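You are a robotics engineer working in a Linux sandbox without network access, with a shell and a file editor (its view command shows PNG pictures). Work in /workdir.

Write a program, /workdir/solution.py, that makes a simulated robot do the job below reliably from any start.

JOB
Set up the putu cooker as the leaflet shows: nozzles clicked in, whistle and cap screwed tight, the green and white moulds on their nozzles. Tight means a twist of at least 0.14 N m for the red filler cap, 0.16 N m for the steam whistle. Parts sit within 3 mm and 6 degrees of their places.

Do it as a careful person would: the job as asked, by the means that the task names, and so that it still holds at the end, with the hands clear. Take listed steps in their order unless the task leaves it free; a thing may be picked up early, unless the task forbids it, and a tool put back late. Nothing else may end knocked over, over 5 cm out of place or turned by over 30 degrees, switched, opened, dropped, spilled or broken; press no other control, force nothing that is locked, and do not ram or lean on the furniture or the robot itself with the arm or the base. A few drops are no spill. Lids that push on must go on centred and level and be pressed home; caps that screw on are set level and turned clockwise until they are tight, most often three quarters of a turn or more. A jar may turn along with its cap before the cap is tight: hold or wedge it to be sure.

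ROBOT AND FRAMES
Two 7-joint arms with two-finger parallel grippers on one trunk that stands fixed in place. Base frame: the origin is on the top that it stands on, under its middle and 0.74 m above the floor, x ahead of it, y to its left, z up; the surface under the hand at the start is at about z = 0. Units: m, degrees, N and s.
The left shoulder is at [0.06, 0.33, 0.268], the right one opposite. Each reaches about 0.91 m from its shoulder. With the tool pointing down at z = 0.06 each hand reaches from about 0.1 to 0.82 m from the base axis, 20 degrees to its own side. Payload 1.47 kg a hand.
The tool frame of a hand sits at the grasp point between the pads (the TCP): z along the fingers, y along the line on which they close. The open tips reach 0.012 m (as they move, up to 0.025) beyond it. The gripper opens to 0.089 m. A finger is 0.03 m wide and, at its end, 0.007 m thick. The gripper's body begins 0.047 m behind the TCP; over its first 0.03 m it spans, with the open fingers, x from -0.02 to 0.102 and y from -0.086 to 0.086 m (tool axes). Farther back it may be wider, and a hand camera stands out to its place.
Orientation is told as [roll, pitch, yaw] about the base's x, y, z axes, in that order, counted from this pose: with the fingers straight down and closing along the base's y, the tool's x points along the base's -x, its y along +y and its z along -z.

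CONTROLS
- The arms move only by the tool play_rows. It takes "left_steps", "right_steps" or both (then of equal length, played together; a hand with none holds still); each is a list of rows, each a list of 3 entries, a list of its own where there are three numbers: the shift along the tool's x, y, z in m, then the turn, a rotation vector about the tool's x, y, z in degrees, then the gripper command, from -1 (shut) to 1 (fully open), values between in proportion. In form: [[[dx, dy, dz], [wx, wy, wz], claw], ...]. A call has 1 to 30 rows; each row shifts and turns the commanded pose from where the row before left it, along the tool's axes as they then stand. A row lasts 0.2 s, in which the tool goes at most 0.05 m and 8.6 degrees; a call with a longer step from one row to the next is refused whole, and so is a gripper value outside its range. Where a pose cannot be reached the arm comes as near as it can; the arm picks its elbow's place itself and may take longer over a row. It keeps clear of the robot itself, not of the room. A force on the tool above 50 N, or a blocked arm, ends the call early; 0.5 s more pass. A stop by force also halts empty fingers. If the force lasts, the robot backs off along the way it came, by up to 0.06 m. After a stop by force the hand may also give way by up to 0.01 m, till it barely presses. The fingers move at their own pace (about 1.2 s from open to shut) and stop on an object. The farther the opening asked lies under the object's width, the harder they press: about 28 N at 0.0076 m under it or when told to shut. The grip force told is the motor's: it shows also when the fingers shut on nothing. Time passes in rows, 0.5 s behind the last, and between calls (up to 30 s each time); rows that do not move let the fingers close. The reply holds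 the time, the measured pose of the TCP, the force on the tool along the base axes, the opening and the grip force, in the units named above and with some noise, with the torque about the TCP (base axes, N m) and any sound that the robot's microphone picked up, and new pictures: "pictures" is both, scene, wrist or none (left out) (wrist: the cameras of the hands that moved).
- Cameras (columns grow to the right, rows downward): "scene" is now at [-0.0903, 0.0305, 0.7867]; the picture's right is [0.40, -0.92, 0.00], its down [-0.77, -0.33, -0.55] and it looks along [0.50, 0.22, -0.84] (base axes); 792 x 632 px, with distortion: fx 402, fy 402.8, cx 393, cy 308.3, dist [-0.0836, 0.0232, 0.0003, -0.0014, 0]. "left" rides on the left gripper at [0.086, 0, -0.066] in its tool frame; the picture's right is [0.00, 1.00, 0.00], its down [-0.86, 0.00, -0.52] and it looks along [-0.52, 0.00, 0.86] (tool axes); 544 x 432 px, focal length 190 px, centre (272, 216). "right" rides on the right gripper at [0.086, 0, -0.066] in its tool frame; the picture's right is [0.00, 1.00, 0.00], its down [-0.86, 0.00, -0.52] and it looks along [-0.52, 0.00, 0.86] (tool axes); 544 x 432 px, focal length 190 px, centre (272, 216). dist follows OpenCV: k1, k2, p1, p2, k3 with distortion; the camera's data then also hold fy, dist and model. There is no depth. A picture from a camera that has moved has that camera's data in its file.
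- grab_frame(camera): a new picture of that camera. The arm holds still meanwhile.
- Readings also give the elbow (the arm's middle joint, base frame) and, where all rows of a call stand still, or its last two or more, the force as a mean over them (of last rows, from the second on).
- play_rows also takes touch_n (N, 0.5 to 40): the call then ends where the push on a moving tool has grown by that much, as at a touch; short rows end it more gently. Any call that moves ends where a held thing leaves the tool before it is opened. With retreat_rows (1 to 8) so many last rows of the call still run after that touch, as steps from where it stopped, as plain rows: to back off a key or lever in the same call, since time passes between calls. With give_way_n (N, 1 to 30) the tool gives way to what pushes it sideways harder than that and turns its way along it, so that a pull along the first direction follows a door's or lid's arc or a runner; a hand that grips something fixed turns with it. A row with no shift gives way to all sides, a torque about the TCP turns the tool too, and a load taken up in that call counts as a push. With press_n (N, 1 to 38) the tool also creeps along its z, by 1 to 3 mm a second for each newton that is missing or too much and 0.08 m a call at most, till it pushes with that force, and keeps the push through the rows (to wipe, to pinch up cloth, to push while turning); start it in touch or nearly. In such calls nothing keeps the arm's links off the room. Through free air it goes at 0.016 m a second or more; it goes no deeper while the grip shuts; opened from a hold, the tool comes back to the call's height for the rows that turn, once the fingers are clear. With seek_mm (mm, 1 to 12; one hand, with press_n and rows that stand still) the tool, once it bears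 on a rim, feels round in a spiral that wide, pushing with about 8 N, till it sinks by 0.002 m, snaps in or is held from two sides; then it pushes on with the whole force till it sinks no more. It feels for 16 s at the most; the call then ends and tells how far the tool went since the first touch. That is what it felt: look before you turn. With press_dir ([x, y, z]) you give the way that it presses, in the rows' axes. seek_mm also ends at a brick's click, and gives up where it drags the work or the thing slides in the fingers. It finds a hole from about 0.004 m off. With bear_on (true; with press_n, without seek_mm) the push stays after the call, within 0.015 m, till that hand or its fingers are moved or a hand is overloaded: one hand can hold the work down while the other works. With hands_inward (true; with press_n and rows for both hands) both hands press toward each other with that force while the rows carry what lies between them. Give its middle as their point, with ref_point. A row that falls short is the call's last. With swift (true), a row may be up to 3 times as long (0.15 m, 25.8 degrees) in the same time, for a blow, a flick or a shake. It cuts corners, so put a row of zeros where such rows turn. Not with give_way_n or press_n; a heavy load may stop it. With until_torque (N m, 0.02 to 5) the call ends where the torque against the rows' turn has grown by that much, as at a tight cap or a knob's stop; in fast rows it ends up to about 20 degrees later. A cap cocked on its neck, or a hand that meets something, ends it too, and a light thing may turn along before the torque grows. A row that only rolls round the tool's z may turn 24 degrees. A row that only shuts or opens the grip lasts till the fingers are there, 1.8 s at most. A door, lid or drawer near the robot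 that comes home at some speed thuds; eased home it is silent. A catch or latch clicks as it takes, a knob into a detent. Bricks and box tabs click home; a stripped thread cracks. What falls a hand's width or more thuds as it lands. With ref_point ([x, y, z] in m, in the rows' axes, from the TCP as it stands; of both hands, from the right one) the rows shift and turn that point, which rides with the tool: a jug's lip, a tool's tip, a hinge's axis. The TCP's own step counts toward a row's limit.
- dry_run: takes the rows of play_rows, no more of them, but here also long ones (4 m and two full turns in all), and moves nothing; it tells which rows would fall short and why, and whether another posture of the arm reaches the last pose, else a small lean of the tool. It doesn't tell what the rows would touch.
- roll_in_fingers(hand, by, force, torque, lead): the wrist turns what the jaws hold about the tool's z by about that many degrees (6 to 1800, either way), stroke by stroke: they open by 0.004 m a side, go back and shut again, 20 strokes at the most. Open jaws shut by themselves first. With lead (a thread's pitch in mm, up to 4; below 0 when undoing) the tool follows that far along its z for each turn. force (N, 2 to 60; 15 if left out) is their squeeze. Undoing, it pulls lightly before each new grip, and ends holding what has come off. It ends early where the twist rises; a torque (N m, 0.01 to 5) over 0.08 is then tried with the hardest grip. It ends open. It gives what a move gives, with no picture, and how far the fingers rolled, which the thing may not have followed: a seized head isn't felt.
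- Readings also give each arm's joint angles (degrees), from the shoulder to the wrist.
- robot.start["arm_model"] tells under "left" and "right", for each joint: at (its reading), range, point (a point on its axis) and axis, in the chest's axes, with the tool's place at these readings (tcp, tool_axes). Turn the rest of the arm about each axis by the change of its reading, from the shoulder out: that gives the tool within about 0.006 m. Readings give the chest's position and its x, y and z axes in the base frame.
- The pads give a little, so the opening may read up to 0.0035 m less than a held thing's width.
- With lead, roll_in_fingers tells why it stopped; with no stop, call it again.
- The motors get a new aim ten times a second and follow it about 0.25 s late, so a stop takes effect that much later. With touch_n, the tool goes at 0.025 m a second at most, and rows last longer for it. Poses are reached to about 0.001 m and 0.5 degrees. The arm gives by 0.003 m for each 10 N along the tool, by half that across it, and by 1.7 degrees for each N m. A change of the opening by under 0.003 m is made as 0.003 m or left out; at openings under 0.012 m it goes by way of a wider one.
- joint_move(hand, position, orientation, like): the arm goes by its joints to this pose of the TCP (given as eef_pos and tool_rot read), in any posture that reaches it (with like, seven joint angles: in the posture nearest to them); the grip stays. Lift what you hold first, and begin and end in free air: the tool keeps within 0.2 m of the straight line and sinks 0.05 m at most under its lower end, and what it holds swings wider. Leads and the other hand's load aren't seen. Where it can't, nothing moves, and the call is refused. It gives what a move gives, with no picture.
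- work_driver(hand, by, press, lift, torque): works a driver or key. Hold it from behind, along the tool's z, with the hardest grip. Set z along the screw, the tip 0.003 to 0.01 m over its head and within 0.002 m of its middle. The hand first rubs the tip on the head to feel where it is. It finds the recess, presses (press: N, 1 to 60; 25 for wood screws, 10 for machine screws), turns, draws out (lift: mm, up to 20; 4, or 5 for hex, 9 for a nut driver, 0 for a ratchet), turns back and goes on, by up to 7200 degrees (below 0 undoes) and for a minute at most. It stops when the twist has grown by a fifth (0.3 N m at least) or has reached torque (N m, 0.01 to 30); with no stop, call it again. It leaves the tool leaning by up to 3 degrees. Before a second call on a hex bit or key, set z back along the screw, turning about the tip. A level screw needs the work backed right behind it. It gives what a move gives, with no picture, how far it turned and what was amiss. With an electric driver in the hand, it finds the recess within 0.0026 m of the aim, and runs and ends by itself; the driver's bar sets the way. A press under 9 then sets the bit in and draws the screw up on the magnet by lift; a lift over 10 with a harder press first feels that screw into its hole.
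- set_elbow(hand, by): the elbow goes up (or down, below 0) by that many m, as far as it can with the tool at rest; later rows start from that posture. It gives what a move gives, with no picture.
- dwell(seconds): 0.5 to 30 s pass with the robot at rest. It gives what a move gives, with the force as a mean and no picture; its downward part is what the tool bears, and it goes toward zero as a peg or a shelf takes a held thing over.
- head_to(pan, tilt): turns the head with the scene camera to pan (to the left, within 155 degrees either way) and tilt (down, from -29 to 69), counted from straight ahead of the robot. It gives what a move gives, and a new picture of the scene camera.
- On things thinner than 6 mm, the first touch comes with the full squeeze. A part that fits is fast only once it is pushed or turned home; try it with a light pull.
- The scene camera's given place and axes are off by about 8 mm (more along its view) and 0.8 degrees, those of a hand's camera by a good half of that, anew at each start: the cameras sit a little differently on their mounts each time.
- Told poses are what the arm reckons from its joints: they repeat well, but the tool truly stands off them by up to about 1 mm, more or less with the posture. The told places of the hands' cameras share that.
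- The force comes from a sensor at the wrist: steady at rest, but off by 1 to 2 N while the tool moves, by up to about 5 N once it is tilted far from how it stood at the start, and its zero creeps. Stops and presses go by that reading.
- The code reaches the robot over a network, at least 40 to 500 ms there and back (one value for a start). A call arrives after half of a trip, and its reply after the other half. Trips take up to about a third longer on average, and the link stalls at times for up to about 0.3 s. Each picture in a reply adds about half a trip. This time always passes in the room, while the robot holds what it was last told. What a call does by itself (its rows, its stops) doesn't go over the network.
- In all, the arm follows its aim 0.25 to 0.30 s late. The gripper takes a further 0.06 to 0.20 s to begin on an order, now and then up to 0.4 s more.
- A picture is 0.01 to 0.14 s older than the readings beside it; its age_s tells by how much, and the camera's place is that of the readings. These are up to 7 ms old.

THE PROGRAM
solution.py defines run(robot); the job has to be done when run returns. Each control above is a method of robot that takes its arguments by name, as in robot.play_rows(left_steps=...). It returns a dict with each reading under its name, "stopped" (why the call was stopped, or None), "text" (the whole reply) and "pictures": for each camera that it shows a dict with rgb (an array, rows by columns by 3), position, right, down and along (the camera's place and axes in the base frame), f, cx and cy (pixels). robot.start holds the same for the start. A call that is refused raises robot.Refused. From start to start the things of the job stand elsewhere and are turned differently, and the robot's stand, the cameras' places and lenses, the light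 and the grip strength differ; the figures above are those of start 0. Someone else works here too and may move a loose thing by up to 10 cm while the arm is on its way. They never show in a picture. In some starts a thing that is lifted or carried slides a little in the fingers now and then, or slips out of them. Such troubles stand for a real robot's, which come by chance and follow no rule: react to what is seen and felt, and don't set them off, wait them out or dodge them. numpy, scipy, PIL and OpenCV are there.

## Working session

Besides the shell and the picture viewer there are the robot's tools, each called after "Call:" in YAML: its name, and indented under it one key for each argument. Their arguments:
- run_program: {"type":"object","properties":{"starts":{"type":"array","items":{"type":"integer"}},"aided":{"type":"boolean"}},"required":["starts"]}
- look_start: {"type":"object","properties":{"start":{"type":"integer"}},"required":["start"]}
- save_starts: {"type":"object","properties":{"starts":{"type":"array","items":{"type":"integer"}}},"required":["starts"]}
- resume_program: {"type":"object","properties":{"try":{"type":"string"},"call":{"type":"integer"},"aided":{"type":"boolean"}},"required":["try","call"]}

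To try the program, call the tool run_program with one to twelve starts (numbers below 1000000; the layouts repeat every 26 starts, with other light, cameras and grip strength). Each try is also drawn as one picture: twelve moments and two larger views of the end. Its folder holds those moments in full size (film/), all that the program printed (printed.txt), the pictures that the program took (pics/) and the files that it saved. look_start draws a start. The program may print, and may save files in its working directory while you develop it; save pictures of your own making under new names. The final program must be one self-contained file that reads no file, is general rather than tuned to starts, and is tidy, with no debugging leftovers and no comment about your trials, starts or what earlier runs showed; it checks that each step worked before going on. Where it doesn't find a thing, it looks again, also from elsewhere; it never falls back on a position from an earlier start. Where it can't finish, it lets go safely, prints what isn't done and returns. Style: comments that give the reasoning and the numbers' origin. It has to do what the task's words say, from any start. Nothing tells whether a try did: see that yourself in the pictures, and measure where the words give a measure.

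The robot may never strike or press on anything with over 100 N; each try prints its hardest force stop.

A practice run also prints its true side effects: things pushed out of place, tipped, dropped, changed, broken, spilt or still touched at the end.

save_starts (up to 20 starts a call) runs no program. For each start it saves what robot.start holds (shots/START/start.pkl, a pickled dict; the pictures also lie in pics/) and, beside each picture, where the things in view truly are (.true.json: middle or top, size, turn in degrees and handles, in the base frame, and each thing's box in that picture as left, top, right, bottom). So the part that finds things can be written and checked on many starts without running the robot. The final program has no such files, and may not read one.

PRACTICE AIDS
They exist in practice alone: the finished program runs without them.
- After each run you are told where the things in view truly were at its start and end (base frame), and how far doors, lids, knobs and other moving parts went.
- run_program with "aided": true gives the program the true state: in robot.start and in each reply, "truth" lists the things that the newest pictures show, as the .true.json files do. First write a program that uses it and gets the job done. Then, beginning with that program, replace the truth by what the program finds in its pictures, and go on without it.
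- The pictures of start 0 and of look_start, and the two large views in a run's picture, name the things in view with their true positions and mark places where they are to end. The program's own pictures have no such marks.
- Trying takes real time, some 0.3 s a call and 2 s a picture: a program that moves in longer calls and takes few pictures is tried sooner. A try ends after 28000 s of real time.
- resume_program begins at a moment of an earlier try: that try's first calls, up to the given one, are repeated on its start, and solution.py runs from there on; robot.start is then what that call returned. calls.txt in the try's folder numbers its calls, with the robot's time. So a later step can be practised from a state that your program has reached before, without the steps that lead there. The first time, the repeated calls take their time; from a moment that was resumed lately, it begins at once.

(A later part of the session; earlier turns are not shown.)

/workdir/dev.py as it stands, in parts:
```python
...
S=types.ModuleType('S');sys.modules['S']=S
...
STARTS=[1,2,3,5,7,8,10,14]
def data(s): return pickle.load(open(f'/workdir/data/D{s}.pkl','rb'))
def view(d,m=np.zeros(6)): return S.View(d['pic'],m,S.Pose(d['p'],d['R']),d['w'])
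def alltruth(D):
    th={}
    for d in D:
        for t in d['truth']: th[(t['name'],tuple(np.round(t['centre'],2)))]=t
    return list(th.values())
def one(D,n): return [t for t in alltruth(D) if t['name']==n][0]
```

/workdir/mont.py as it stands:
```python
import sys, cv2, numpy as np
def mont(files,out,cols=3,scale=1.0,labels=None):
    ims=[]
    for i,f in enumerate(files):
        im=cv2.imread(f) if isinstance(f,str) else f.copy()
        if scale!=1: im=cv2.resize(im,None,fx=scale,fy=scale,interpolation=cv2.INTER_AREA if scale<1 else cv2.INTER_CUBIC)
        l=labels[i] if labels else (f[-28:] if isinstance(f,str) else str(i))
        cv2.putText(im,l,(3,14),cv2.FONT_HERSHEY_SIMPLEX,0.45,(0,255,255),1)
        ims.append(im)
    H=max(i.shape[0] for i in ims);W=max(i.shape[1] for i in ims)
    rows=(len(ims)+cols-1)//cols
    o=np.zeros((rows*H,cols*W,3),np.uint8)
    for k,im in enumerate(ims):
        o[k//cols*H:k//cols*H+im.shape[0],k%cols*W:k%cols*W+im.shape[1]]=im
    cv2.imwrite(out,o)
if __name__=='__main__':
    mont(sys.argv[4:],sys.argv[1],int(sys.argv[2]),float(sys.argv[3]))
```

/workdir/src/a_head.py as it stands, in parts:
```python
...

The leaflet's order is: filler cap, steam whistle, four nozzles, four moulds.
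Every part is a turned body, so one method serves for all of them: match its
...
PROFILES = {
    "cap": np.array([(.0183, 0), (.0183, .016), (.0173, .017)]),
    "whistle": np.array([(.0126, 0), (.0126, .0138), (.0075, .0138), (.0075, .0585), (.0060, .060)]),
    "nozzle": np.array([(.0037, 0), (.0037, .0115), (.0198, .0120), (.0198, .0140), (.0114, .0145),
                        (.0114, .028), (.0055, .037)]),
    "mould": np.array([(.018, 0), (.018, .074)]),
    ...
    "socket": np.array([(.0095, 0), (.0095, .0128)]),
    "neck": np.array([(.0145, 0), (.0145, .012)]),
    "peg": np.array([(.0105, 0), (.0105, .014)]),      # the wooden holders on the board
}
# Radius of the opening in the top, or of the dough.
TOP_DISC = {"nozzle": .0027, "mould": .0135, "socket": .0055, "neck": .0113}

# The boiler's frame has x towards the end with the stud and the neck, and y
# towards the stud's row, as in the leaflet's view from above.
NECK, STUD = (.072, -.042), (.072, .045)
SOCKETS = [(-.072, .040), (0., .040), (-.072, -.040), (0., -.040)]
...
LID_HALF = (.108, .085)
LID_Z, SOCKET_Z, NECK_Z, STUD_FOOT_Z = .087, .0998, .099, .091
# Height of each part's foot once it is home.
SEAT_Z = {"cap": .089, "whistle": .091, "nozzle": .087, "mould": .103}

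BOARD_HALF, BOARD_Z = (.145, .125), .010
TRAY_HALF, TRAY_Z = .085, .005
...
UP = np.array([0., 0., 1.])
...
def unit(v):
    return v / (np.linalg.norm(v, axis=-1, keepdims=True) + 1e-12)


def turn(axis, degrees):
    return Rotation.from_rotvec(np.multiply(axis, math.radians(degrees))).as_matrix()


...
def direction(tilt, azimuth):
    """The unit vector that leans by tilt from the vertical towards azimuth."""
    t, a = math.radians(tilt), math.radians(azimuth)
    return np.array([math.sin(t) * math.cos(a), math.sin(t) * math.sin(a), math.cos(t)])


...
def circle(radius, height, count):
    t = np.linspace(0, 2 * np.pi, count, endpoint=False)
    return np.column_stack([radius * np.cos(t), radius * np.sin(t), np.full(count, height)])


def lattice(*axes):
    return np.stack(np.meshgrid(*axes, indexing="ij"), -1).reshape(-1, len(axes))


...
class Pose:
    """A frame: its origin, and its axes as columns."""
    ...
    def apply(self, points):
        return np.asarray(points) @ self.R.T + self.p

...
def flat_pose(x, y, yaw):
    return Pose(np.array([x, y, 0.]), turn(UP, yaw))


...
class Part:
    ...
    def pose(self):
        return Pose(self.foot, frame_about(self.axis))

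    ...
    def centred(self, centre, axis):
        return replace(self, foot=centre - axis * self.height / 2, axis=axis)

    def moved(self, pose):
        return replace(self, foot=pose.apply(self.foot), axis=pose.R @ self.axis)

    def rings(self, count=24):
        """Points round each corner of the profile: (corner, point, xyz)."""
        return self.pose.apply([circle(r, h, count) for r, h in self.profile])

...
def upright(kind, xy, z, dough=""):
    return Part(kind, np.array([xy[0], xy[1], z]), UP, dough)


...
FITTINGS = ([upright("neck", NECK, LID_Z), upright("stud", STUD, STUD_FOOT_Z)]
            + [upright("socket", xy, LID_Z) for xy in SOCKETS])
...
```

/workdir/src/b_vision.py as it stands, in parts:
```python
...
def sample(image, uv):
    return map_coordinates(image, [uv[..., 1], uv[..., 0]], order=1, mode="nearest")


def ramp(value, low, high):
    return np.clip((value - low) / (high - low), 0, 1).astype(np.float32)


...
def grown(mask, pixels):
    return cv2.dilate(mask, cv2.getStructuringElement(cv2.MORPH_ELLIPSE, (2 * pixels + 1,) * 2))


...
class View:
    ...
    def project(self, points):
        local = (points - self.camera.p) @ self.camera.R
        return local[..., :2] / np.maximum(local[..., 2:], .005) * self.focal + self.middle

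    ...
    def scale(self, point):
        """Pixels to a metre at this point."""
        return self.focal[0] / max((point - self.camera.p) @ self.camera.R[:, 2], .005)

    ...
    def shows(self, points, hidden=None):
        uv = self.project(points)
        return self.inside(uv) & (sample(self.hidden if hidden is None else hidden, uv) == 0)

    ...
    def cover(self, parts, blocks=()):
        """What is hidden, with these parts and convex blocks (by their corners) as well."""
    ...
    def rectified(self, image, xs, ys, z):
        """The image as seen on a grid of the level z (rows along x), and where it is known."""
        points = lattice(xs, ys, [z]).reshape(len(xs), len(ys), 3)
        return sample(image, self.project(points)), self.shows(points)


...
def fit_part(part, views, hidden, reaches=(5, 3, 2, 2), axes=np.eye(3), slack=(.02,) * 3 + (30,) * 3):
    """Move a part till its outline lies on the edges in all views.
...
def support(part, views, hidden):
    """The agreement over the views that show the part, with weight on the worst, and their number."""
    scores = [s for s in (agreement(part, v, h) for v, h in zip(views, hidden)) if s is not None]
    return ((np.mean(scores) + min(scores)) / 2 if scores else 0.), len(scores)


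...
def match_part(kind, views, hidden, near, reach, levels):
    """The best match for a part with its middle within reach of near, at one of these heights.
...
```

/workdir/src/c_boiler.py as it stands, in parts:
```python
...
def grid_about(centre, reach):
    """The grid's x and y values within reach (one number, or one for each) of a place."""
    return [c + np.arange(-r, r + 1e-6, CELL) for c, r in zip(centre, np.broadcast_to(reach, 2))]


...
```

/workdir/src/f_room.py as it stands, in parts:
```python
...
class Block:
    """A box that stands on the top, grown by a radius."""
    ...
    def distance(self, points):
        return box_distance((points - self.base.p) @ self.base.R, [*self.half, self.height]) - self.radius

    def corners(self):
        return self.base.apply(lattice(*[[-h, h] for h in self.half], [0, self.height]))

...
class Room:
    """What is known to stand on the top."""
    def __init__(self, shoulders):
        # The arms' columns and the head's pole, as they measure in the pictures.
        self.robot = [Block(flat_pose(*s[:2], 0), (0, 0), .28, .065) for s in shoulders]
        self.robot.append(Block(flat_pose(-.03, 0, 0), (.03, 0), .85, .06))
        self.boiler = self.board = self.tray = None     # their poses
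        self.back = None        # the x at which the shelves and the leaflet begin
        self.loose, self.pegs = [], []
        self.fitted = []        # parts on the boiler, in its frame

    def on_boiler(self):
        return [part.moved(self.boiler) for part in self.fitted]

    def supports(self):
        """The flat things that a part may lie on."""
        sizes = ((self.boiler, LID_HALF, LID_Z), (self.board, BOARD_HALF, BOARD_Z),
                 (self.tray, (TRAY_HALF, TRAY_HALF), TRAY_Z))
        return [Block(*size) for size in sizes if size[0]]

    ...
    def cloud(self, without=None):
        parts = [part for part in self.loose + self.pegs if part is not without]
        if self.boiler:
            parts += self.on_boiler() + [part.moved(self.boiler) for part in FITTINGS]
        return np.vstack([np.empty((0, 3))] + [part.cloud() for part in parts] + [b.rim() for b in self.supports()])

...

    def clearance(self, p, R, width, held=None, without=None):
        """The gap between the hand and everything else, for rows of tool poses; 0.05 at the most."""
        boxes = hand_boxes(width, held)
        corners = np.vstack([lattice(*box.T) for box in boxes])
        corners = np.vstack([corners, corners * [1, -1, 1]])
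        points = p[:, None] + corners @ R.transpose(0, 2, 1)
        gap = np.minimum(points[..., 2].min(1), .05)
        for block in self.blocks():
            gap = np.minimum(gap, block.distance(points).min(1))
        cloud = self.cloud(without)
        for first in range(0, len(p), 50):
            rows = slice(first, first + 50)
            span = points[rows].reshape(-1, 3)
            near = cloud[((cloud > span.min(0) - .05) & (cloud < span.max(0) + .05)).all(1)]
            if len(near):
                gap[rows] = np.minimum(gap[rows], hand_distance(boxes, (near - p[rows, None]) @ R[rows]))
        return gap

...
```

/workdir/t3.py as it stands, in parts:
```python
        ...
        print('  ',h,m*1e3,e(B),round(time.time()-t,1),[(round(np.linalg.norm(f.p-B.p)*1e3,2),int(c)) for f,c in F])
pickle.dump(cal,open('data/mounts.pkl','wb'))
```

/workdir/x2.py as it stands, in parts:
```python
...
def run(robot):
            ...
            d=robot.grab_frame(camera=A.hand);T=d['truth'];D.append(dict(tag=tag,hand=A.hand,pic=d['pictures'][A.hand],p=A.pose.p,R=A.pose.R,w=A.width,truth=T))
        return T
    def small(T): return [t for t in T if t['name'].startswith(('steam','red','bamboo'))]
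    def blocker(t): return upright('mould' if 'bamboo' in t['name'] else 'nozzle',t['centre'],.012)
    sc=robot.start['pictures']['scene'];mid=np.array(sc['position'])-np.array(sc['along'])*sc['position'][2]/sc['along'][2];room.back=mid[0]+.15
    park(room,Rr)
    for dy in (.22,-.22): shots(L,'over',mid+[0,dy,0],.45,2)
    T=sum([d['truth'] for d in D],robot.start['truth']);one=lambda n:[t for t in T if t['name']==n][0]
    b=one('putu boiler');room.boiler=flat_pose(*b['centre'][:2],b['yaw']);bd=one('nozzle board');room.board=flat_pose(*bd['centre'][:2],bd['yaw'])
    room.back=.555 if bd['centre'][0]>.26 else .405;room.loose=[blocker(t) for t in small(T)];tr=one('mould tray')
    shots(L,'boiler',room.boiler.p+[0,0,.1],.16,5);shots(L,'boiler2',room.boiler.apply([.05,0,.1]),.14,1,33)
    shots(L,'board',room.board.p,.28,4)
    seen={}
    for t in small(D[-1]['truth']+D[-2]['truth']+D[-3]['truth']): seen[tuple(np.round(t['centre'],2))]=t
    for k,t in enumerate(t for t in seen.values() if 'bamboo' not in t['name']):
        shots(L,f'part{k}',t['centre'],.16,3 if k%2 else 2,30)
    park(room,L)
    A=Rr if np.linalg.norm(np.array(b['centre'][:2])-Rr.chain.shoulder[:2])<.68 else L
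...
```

```bash
cd /workdir && sed -i 's/NECK, STUD = (.072, -.042), (.072, .045)/NECK, STUD = (.072, -.042), (.072, .0452)/; s/LID_Z, SOCKET_Z, NECK_Z, STUD_FOOT_Z = .087, .0998, .099, .091/LID_Z, STUD_FOOT_Z = .087, .0914/; s/"neck": np.array(\[(.0145, 0), (.0145, .012)\])/"neck": np.array([(.0145, 0), (.0145, .0117)])/; s/"socket": .0055, "neck": .0113/"socket": .0056, "neck": .0113/' src/a_head.py && cat > t6.py <<'EOF'
from dev import *
cal=pickle.load(open('data/mounts.pkl','rb'));ims=[];ims2=[]
for s in STARTS:
    D=data(s);b=one(D,'nozzle board');B=S.flat_pose(*b['centre'][:2],b['yaw']);m=cal[s,'left'][0]
    V=[view(d,m) for d in D if d['tag']=='board'];g=np.arange(-.16,.1601,.001)
    P=B.apply(S.lattice(g,g,[.024])).reshape(len(g),len(g),3)
    A=np.array([np.where(v.shows(P)[...,None],np.stack([S.sample(v.rgb[...,c],v.project(P)) for c in (2,1,0)],-1),np.nan) for v in V])
    ims.append(np.nan_to_num(np.nanmedian(A,0)*1.3).clip(0,255).astype(np.uint8))
    V=[view(d,m) for d in D if d['tag']=='over'];xs,ys=np.arange(-.05,.75,.0025),B.p[1]+np.arange(-.6,.2,.0025)
    R=[v.rectified(v.wood,xs,ys,0) for v in V];W=sum(a*k for a,k in R)/(sum(k for a,k in R)+1e-6)
    im=np.repeat((W*255).astype(np.uint8)[...,None],3,2);im[int(((.555 if s!=8 else .405)+.05)/.0025),::3]=(0,0,255);ims2.append(cv2.resize(im,(321,321)))
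mont(ims[:4]+ims2[:4]+ims[4:]+ims2[4:],'v/a.png',4,1)
EOF
python3 t6.py 2>/dev/null
```

```text
(no output)
```

View /workdir/v/a.png

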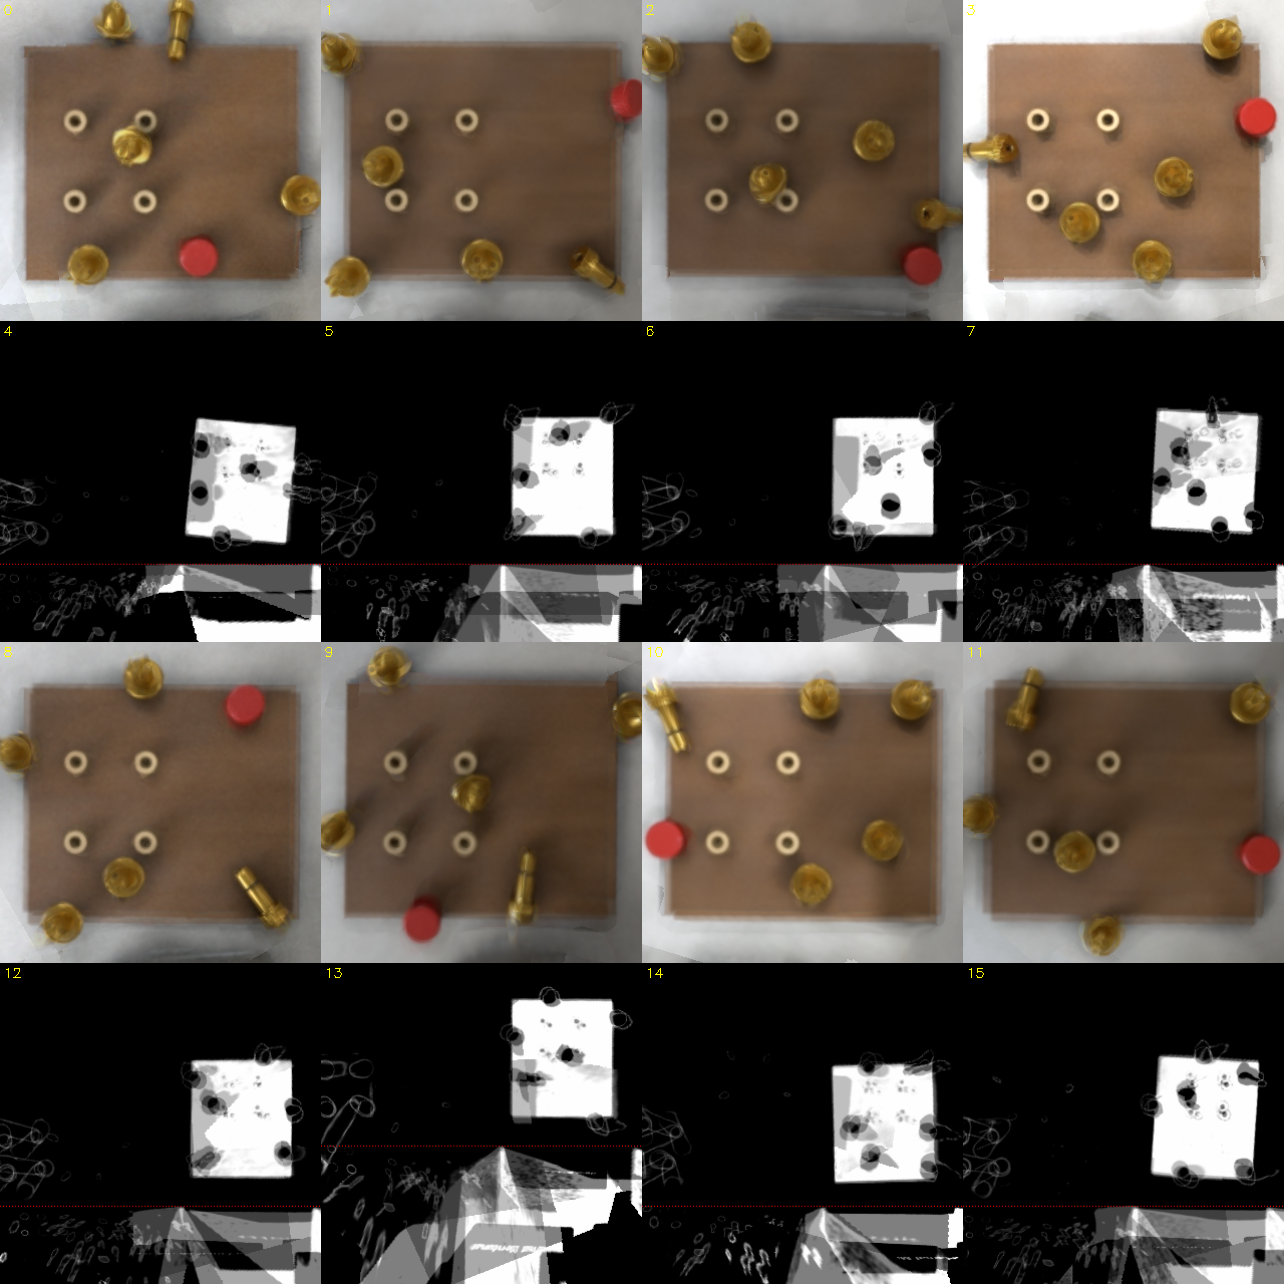

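```bash
cd /workdir && python3 - <<'EOF'
p='/workdir/src/a_head.py';s=open(p).read()
s=s.replace("BOARD_HALF, BOARD_Z = (.145, .125), .010","BOARD_HALF, BOARD_Z = (.125, .145), .010\nPEGS = list(product((-.040, .040), (-.085, -.015)))     # in the board's frame")
s=s.replace('"peg": np.array([(.0105, 0), (.0105, .014)])','"peg": np.array([(.011, 0), (.011, .014)])')
open(p,'w').write(s)
p='/workdir/src/f_room.py';s=open(p).read()
s=s.replace("        self.loose, self.pegs = [], []\n","        self.loose = []\n")
s=s.replace('''    def on_boiler(self):
        return [part.moved(self.boiler) for part in self.fitted]
''','''    def on_boiler(self):
        return [part.moved(self.boiler) for part in FITTINGS + self.fitted] if self.boiler else []

    def pegs(self):
        return [upright("peg", xy, BOARD_Z).moved(self.board) for xy in PEGS] if self.board else []
''')
s=s.replace('''        parts = [part for part in self.loose + self.pegs if part is not without]
        if self.boiler:
            parts += self.on_boiler() + [part.moved(self.boiler) for part in FITTINGS]
''','''        parts = [part for part in self.loose + self.pegs() + self.on_boiler() if part is not without]
''')
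s=s.replace('''    def clearance(self''','''    def hidden(self, view, point, kind, without=None):
        """The pixels of a view that tell nothing about a part of this kind at this point.

        That is what stands before it, and what has its colour, since no edge shows against that.
        """
        way = view.camera.p - point
        masks = [part for part in self.loose + self.pegs() + self.on_boiler() if part is not without
                 and (COLOURS.get(part.kind) == COLOURS[kind] or (part.centre - point) @ way > 0)]
        sight = point + np.outer(np.linspace(.2, 1, 20), way)
        walls = [Block(block.base, (.05, .05), block.height) for block in self.robot] + self.supports()
        return view.cover(masks, [wall.corners() for wall in walls
                                  if wall.height > point[2] + .02 and wall.distance(sight).min() < .02])

    def clearance(self''')
open(p,'w').write(s)
p='/workdir/src/a_head.py';s=open(p).read()
s=s.replace('''
# The boiler's frame has x''','''COLOURS = {"cap": "red", "whistle": "yellow", "nozzle": "yellow", "mould": "yellow", "stud": "yellow"}

# The boiler's frame has x''')
open(p,'w').write(s)
EOF
cat > src/g_survey.py <<'EOF'


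# ---------------------------------------------------------------- finding the board and the parts

def flattened(views, images, xs, ys, z):
    """The mean of the views' images on the level z, and how many views show each cell."""
    seen = [view.rectified(image, xs, ys, z) for view, image in zip(views, images)]
    count = sum(known.astype(np.float32) for _, known in seen)
    return sum(values * known for values, known in seen) / np.maximum(count, 1), count


def find_board(views, centre, reach, yaws):
    """The pose of the wooden rectangle with no wood round it, or None."""
    xs, ys = grid_about(centre, reach + .2)
    wood, _ = flattened(views, [view.wood for view in views], xs, ys, BOARD_Z)
    inner = np.round(np.multiply(BOARD_HALF, 2 / CELL)).astype(int)[::-1] | 1
    outer, best = inner + 20, (.45, None)
    for yaw in yaws:
        # Resample so that the board's axes run along the rows and columns.
        R, middle = turn(UP, yaw)[:2, :2], (np.array(wood.shape) - 1) / 2
        warp = np.column_stack([R[::-1, ::-1], (middle - R @ middle)[::-1]])
        turned = cv2.warpAffine(wood, warp, wood.shape[::-1], flags=cv2.INTER_LINEAR | cv2.WARP_INVERSE_MAP)
        within, around = (cv2.boxFilter(turned, -1, tuple(size), normalize=False) for size in (inner, outer))
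        score = within / inner.prod() - (around - within) / (outer.prod() - inner.prod())
        cell = np.unravel_index(score.argmax(), score.shape)
        if score[cell] > best[0]:
            best = score[cell], flat_pose(*([xs[0], ys[0]] + (R @ (cell - middle) + middle) * CELL), yaw)
    if best[1] is None:
        return None

    def paleness(board):
        """The pegs are paler than the board, and stand on one half of it."""
        rims = board.apply(np.vstack([circle(.008, PROFILES["peg"][-1, 1] + BOARD_Z, 12) + [*xy, 0] for xy in PEGS]))
        return sum((sample(view.grey, view.project(rims)) * view.shows(rims)).sum()
                   / max(view.shows(rims).sum(), 1) for view in views)

    return max(best[1], best[1] @ flat_pose(0, 0, 180), key=paleness)


def find_back(views, board):
    """The x at which the shelves begin, or None.

    Laid flat, wood that stands higher shows farther from the camera, so the nearest wood behind
    the board is the foot of a shelf.
    """
    xs, ys = grid_about(board.p + [.35, -.1, 0], (.2, .4))
    wood, _ = flattened(views, [view.wood for view in views], xs, ys, 0)
    off_board = Block(board, BOARD_HALF, BOARD_Z).distance(lattice(xs, ys, [0])).reshape(wood.shape) > .025
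    solid = cv2.erode(((wood > .45) & off_board).astype(np.uint8), np.ones((5, 5), np.uint8))
    rows = np.flatnonzero(solid.any(1))
    return xs[rows[0]] - 2 * CELL if len(rows) else None


def dough_at(part, views, hidden):
    """The colour of the dough that the views show at the mould's top; "" if they show none there."""
    disc = part.pose.apply(np.vstack([circle(r, part.height, 12) for r in (.003, .006, .009)]))
    votes = {"": .4}
    for view, mask in zip(views, hidden):
        if unit(view.camera.p - part.top) @ part.axis > .35 and view.shows(disc, mask).all():
            uv = view.project(disc)
            green = sample(view.green, uv)
            # White dough is about as bright as the top; the mould's open foot is dark or yellow.
            white = ramp(sample(view.grey, uv) / np.median(view.grey), .6, .9) * (1 - sample(view.brass, uv)) * (1 - green)
            for name, share in (("green", green.mean()), ("white", white.mean())):
                votes[name] = max(votes.get(name, 0), share)
    return max(votes, key=votes.get)


def finished(room, part, views, hidden):
    """A fitted part set exactly upright if it nearly is, with its dough; and its support.

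    A part that would float or be sunk into what it lies on has no support.
    """
    score = support(part, views, hidden)[0]
    if part.kind == "mould":
        ends = [part, part.centred(part.centre, -part.axis)]
        ends = [replace(end, dough=dough_at(end, views, hidden)) for end in ends]
        part = max(ends, key=lambda end: (bool(end.dough), end.axis[2] > .5))
        part = replace(part, dough=part.dough or ends[0].dough)
    if part.tilt < 10:
        level = fit_part(part.centred(part.centre, UP), views, hidden, (3, 2), slack=(.02,) * 3 + (0,) * 3)
        level_score = support(level, views, hidden)[0]
        if level_score > score - .08:
            part, score = level, level_score
    gap = min(point[2] - room.ground(point) for point in part.rings(8).reshape(-1, 3))
    return part, score if -.008 < gap < .02 else 0.


def refit(room, part, views):
    """A known part, fitted anew; its support and the number of views that show its place."""
    hidden = [room.hidden(view, part.centre, part.kind, part) for view in views]
    count = support(part, views, hidden)[1]
    if count < 2:
        return part, 0., count
    fit, score = finished(room, fit_part(part, views, hidden), views, hidden)
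    return replace(fit, dough=fit.dough or part.dough), score, count


def colour_spots(room, views, centre, reach):
    """Places at which all views show a part's colour that no known part explains: (score, point, colour)."""
    xs, ys = (values[::2] for values in grid_about(centre, reach))
    known = [part for part in room.loose + room.pegs() + room.on_boiler() if part.kind not in ("socket", "neck")]
    free = [1 - view.cover(known) for view in views]
    ground = np.zeros(len(xs) * len(ys))
    for block in room.supports():
        ground[block.distance(lattice(xs, ys, [0])) < 0] = block.height
    spots = []
    for colour, height in product(("red", "yellow"), (.010, .020, .032)):
        points = np.column_stack([lattice(xs, ys), ground + height])
        total = count = 0
        for view, unexplained in zip(views, free):
            image = view.red if colour == "red" else np.maximum(view.brass, view.bamboo)
            shown = view.shows(points, 1 - unexplained)
            total, count = total + sample(image, view.project(points)) * shown, count + shown
        score = np.where((count >= 2) & (points[:, 0] < room.back + .02), total / np.maximum(count + .3, 1), 0)
        score = cv2.blur(score.reshape(len(xs), len(ys)).astype(np.float32), (3, 3))
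        peak = ((score >= grown(score, 3)) & (score > .5)).ravel()
        spots += [(value, point, colour) for value, point in zip(score.ravel()[peak], points[peak])]
    return sorted(spots, key=lambda spot: -spot[0])


def identify(room, views, point, colour):
    """The part that best explains a spot of colour, and its support."""
    views = sorted((v for v in views if v.shows(point[None])[0]), key=lambda v: -v.scale(point))[:4]
    ground, best = room.ground(point), (None, 0.)
    for kind in (kind for kind in SEAT_Z if COLOURS[kind] == colour):
        hidden = [room.hidden(view, point, kind) for view in views]
        levels = ground + np.arange(.014 if kind == "mould" else .004, .043, .003)
        part, _ = match_part(kind, views, hidden, point, .024 if kind == "mould" else .018, levels)
        best = max(best, finished(room, part, views, hidden), key=lambda entry: entry[1])
    return best


def notice(room, views, centre, reach):
    """Bring the list of loose parts up to date within reach of a place. Returns those seen there now."""
    def refit_all(least):
        seen = []
        for part in [p for p in room.loose if (np.abs(p.centre - centre)[:2] < reach).all()]:
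            fit, score, count = refit(room, part, views)
            if count >= 2:
                room.loose.remove(part)
            if score > least:
                room.loose.append(fit)
                seen.append(fit)
        return seen

    refit_all(.55)
    tried = []
    for _ in range(16):
        spots = [spot for spot in colour_spots(room, views, centre, reach)
                 if all(np.linalg.norm((spot[1] - point)[:2]) > .015 for point in tried)]
        if not spots:
            break
        tried.append(spots[0][1])
        part, score = identify(room, views, *spots[0][1:])
        if score > .35 and all(np.linalg.norm(part.centre - other.centre) > .015 for other in room.loose):
            room.loose.append(part)
    # Parts that hide each other fit better now that all of them are known.
    return refit_all(.45)
EOF
cat > t7.py <<'EOF'
from dev import *
cal=pickle.load(open('data/mounts.pkl','rb'));ims=[]
KIND={'steam nozzle':'nozzle','steam whistle':'whistle','red filler cap':'cap'}
def report(room,parts,T,views):
    out=[]
    for p in parts:
        t=min(T,key=lambda t:np.linalg.norm(p.centre-t['centre']));k=KIND.get(t['name'],'mould');e=(p.centre-t['centre'])*1e3
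        sc=S.refit(room,p,views)[1]
        bad=k!=p.kind or np.abs(e).max()>2.2 or abs(p.tilt-t['tilt'])>5 or (k=='mould' and (not p.dough or p.dough not in t['name']))
        out.append(f"{'!!' if bad else ''}{p.dough[:1]}{p.kind[:3]} {np.abs(e).max():.1f} {p.tilt:.0f}/{t['tilt']} {sc:.2f}")
    return '; '.join(out)
for s in ([int(a) for a in sys.argv[1:]] or STARTS):
    D=data(s);b=one(D,'nozzle board');m=cal[s,'left'][0];room=S.Room([np.array([.06,.33,.268]),np.array([.06,-.33,.268])]);room.boiler=S.Pose(*cal[s,'left'][1:])
    T=[t for t in alltruth(D) if t['name'].startswith(('steam','red f','bamboo'))]
    V=[view(d,m) for d in D if d['tag']=='over'];t=time.time();mid=np.mean([v.tool.p for v in V],0)
    B=S.find_board(V,mid,.4,np.arange(0,180,3));room.board=B;room.back=S.find_back(V,B);t1=time.time()-t
    t=time.time();P=S.notice(room,V,mid,np.array([.3,.6]));print(s,'over',round(time.time()-t,1),len(P),report(room,P,T,V))
    V=[view(d,m) for d in D if d['tag']=='board'];B=room.board=S.find_board(V,B.p,.02,B.yaw+np.arange(-4,4.1,.5))
    print('  board',((B.p-b['centre'])[:2]*1e3).round(1),round(B.yaw-b['yaw'],1),'back',round(room.back,3),round(t1,1))
    t=time.time();P=S.notice(room,V,B.p,.22);print('  near',round(time.time()-t,1),len(P),report(room,P,T,V))
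    out=[]
    for k in range(6):
        V=[view(d,m) for d in D if d['tag']==f'part{k}']
        if not V: continue
        c=V[0].tool.apply(S.HAND_CAMERA+S.direction(30,180)*.16);P=S.notice(room,V,c,.03);out.append(report(room,P,T,V))
    print('  close',' | '.join(out))
    d=[d for d in D if d['tag']=='tray'];V=[view(x,cal[s,x['hand']][0]) for x in d];tr=one(D,'mould tray');room.loose=[p for p in room.loose if p.kind!='mould']
    t=time.time();P=S.notice(room,V,np.array(tr['centre']),.12);print('  tray',round(time.time()-t,1),report(room,P,T,V))
EOF
python3 t7.py
```

```text
1 over 9.6 9 gmou 2.1 0/0 0.62; wmou 1.5 0/0 0.80; noz 1.7 0/0 0.79; !!noz 1.7 29/35 0.91; noz 2.0 30/35 0.48; !!whi 0.9 75/83 0.77; noz 1.8 0/0 0.81; !!wmou 5.4 0/0 0.72; gmou 1.2 0/0 0.67
  board [-0.1 -1.1] -0.5 back 0.558 0.4
  near 1.5 6 noz 1.0 0/0 0.84; !!noz 2.2 32/35 0.78; noz 0.7 35/35 0.72; whi 0.5 82/83 0.81; noz 1.0 0/0 0.81; cap 1.3 0/0 0.91
  close noz 1.7 34/35 0.63 | noz 0.3 0/0 0.75 | noz 0.8 0/0 0.85 | noz 1.3 35/35 0.69 | cap 1.0 0/0 0.95 | whi 0.7 84/83 0.83
  tray 4.0 !!gmou 3.3 0/0 0.89; !!wmou 3.3 0/0 0.85; !!gmou 3.1 0/0 0.90; !!wmou 3.6 0/0 0.82
2 over 13.3 9 cap 1.8 33/30 0.89; !!gmou 5.9 0/0 0.64; whi 1.4 101/99 0.71; !!gmou 3.6 0/0 0.56; !!wmou 3.8 0/0 0.52; noz 1.0 0/0 0.69; !!noz 2.2 10/0 0.78; !!noz 4.8 7/0 0.70; !!wmou 4.5 0/0 0.49
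  board [1.4 0.2] -0.0 back 0.558 0.5
  near 2.4 6 cap 0.3 31/30 0.97; whi 0.4 100/99 0.82; noz 0.9 0/0 0.86; noz 0.8 0/0 0.83; noz 0.3 0/0 0.81; noz 0.9 0/0 0.80
  close noz 0.3 0/0 0.78 | noz 1.1 0/0 0.59 | noz 1.4 0/0 0.76 | noz 1.2 0/0 0.70 | cap 0.8 32/30 0.99 | whi 0.9 101/99 0.73
  tray 4.0 !!wmou 4.0 0/0 0.84; !!gmou 4.2 0/0 0.94; !!gmou 4.3 0/0 0.91; !!wmou 3.8 0/0 0.85
3 over 11.3 10 !!gmou 2.5 0/0 0.60; whi 0.9 113/111 0.70; wmou 1.0 0/0 0.55; !!cap 1.5 11/0 0.82; noz 1.4 0/0 0.79; !!noz 1.8 27/35 0.75; !!gmou 2.5 0/0 0.65; !!wmou 2.5 3/0 0.76; noz 1.3 0/0 0.89; noz 2.2 0/0 0.90
  board [-0.  -0.7] -0.0 back 0.556 0.4
  near 1.4 6 whi 0.6 112/111 0.73; cap 0.7 0/0 0.89; noz 0.9 0/0 0.66; noz 0.8 32/35 0.77; noz 0.3 0/0 0.83; noz 0.4 0/0 0.83
  close noz 0.4 0/0 0.73 | noz 1.2 34/35 0.68 | noz 0.9 0/0 0.77 | noz 0.3 0/0 0.82 | cap 0.3 0/0 0.91 | whi 0.7 113/111 0.77
  tray 4.0 !!wmou 3.3 0/0 0.85; !!gmou 3.4 0/0 0.90; !!wmou 2.9 0/0 0.88; !!gmou 3.2 0/0 0.87
5 over 10.3 10 gmou 0.8 0/0 0.73; !!wmou 3.9 0/0 0.68; whi 1.0 106/104 0.81; noz 0.7 0/0 0.80; !!noz 1.8 22/0 0.75; !!cap 2.9 14/0 0.95; noz 0.6 0/0 0.89; noz 1.4 0/0 0.93; gmou 0.6 0/0 0.83; wmou 0.9 0/0 0.79
  board [-0.  -0.3] -0.0 back 0.558 0.5
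  near 1.5 6 whi 0.7 105/104 0.83; noz 0.9 0/0 0.83; noz 0.8 0/0 0.87; cap 0.8 0/0 0.95; noz 1.1 0/0 0.83; noz 1.8 0/0 0.67
  close noz 0.9 0/0 0.89 | noz 0.4 0/0 0.85 | noz 0.8 0/0 0.85 | noz 0.5 0/0 0.92 | cap 0.3 0/0 0.92 | whi 1.0 104/104 0.62
  tray 4.1 !!gmou 2.7 0/0 0.84; !!wmou 3.1 0/0 0.80; !!gmou 2.8 0/0 0.86; !!wmou 2.7 0/0 0.84
7 over 12.5 9 noz 1.2 0/0 0.71; noz 1.4 0/0 0.68; whi 1.4 100/97 0.72; cap 1.8 0/0 0.79; !!noz 3.1 0/0 0.65; !!gmou 4.4 0/0 0.61; !!gmou 7.2 0/0 0.62; wmou 0.6 0/0 0.57; !!wmou 5.7 0/0 0.59
  board [-0.1 -0.2] -0.0 back 0.561 0.5
  near 2.5 6 noz 0.4 0/0 0.79; noz 0.4 0/0 0.73; whi 1.7 95/97 0.77; cap 0.8 0/0 0.85; noz 0.9 0/0 0.67; noz 0.9 0/0 0.82
  close noz 0.8 0/0 0.80 | noz 0.7 0/0 0.72 | noz 1.1 0/0 0.57 | noz 0.3 0/0 0.69 | cap 0.4 0/0 0.95 | whi 1.2 98/97 0.72
  tray 3.9 !!wmou 4.3 0/0 0.91; !!gmou 4.2 0/0 0.91; !!wmou 4.2 0/0 0.93; !!gmou 4.1 0/0 0.91
8 over 8.0 5 !!whi 2.4 106/96 0.69; !!cap 3.7 52/0 0.77; !!noz 3.6 20/0 0.78; !!noz 2.1 21/35 0.78; gmou 1.5 0/0 0.52
  board [-0.3 -0. ] -0.0 back 0.411 0.5
  near 3.5 6 whi 2.0 96/96 0.73; !!cap 2.4 14/0 0.89; noz 0.5 0/0 0.57; noz 0.9 35/35 0.57; noz 1.4 0/0 0.47; noz 1.9 0/0 0.66
  close noz 2.1 0/0 0.70 | noz 0.5 0/0 0.78 | noz 1.3 0/0 0.70 | noz 1.0 35/35 0.74 | cap 1.0 0/0 0.91 | whi 0.9 97/96 0.72
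  tray 4.8 !!wmou 3.0 0/0 0.91; !!gmou 3.2 0/0 0.84; !!wmou 3.4 0/0 0.79; !!gmou 3.0 0/0 0.80
10 over 11.8 10 cap 1.8 0/0 0.94; noz 1.3 0/0 0.64; gmou 1.8 0/0 0.80; !!noz 2.2 17/0 0.53; !!wmou 5.7 0/0 0.62; !!whi 2.6 90/97 0.71; !!gmou 3.0 0/0 0.75; noz 1.9 0/0 0.82; !!wmou 4.6 0/0 0.57; noz 2.0 0/0 0.78
  board [ 1.  -1.3] -0.5 back 0.56 0.4
  near 2.7 6 cap 0.7 0/0 0.98; noz 0.4 0/0 0.83; noz 0.5 0/0 0.86; whi 1.2 100/97 0.74; noz 0.3 0/0 0.81; noz 1.0 0/0 0.76
  close noz 0.7 0/0 0.69 | noz 0.6 0/0 0.83 | noz 0.6 0/0 0.71 | noz 0.8 0/0 0.69 | cap 0.5 0/0 0.92 | whi 0.7 98/97 0.80
  tray 3.6 !!gmou 3.0 0/0 0.86; !!gmou 3.0 0/0 0.86; !!wmou 2.9 0/0 0.88; !!wmou 2.6 0/0 0.87
14 over 12.2 8 !!gmou 3.5 2/0 0.53; !!wmou 2.4 4/0 0.48; !!noz 2.4 0/0 0.59; !!noz 3.1 11/0 0.44; !!noz 1.4 144/0 0.61; !!gmou 4.9 0/0 0.53; noz 0.9 0/0 0.74; !!whi 2.5 99/98 0.73
  board [ 0.2 -0.1] -0.5 back 0.56 0.4
  near 1.5 5 noz 1.2 0/0 0.79; noz 1.9 0/0 0.70; noz 0.8 0/0 0.76; whi 1.0 99/98 0.78; cap 1.8 0/0 0.95
  close noz 0.7 0/0 0.82 | noz 0.6 0/0 0.71 | noz 0.8 0/0 0.62 | noz 0.6 0/0 0.65 | cap 0.7 0/0 0.94 | whi 1.3 98/98 0.74
  tray 4.4 !!wmou 3.0 0/0 0.87; !!gmou 3.2 0/0 0.88; !!wmou 2.9 0/0 0.89; !!gmou 3.2 0/0 0.94
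```

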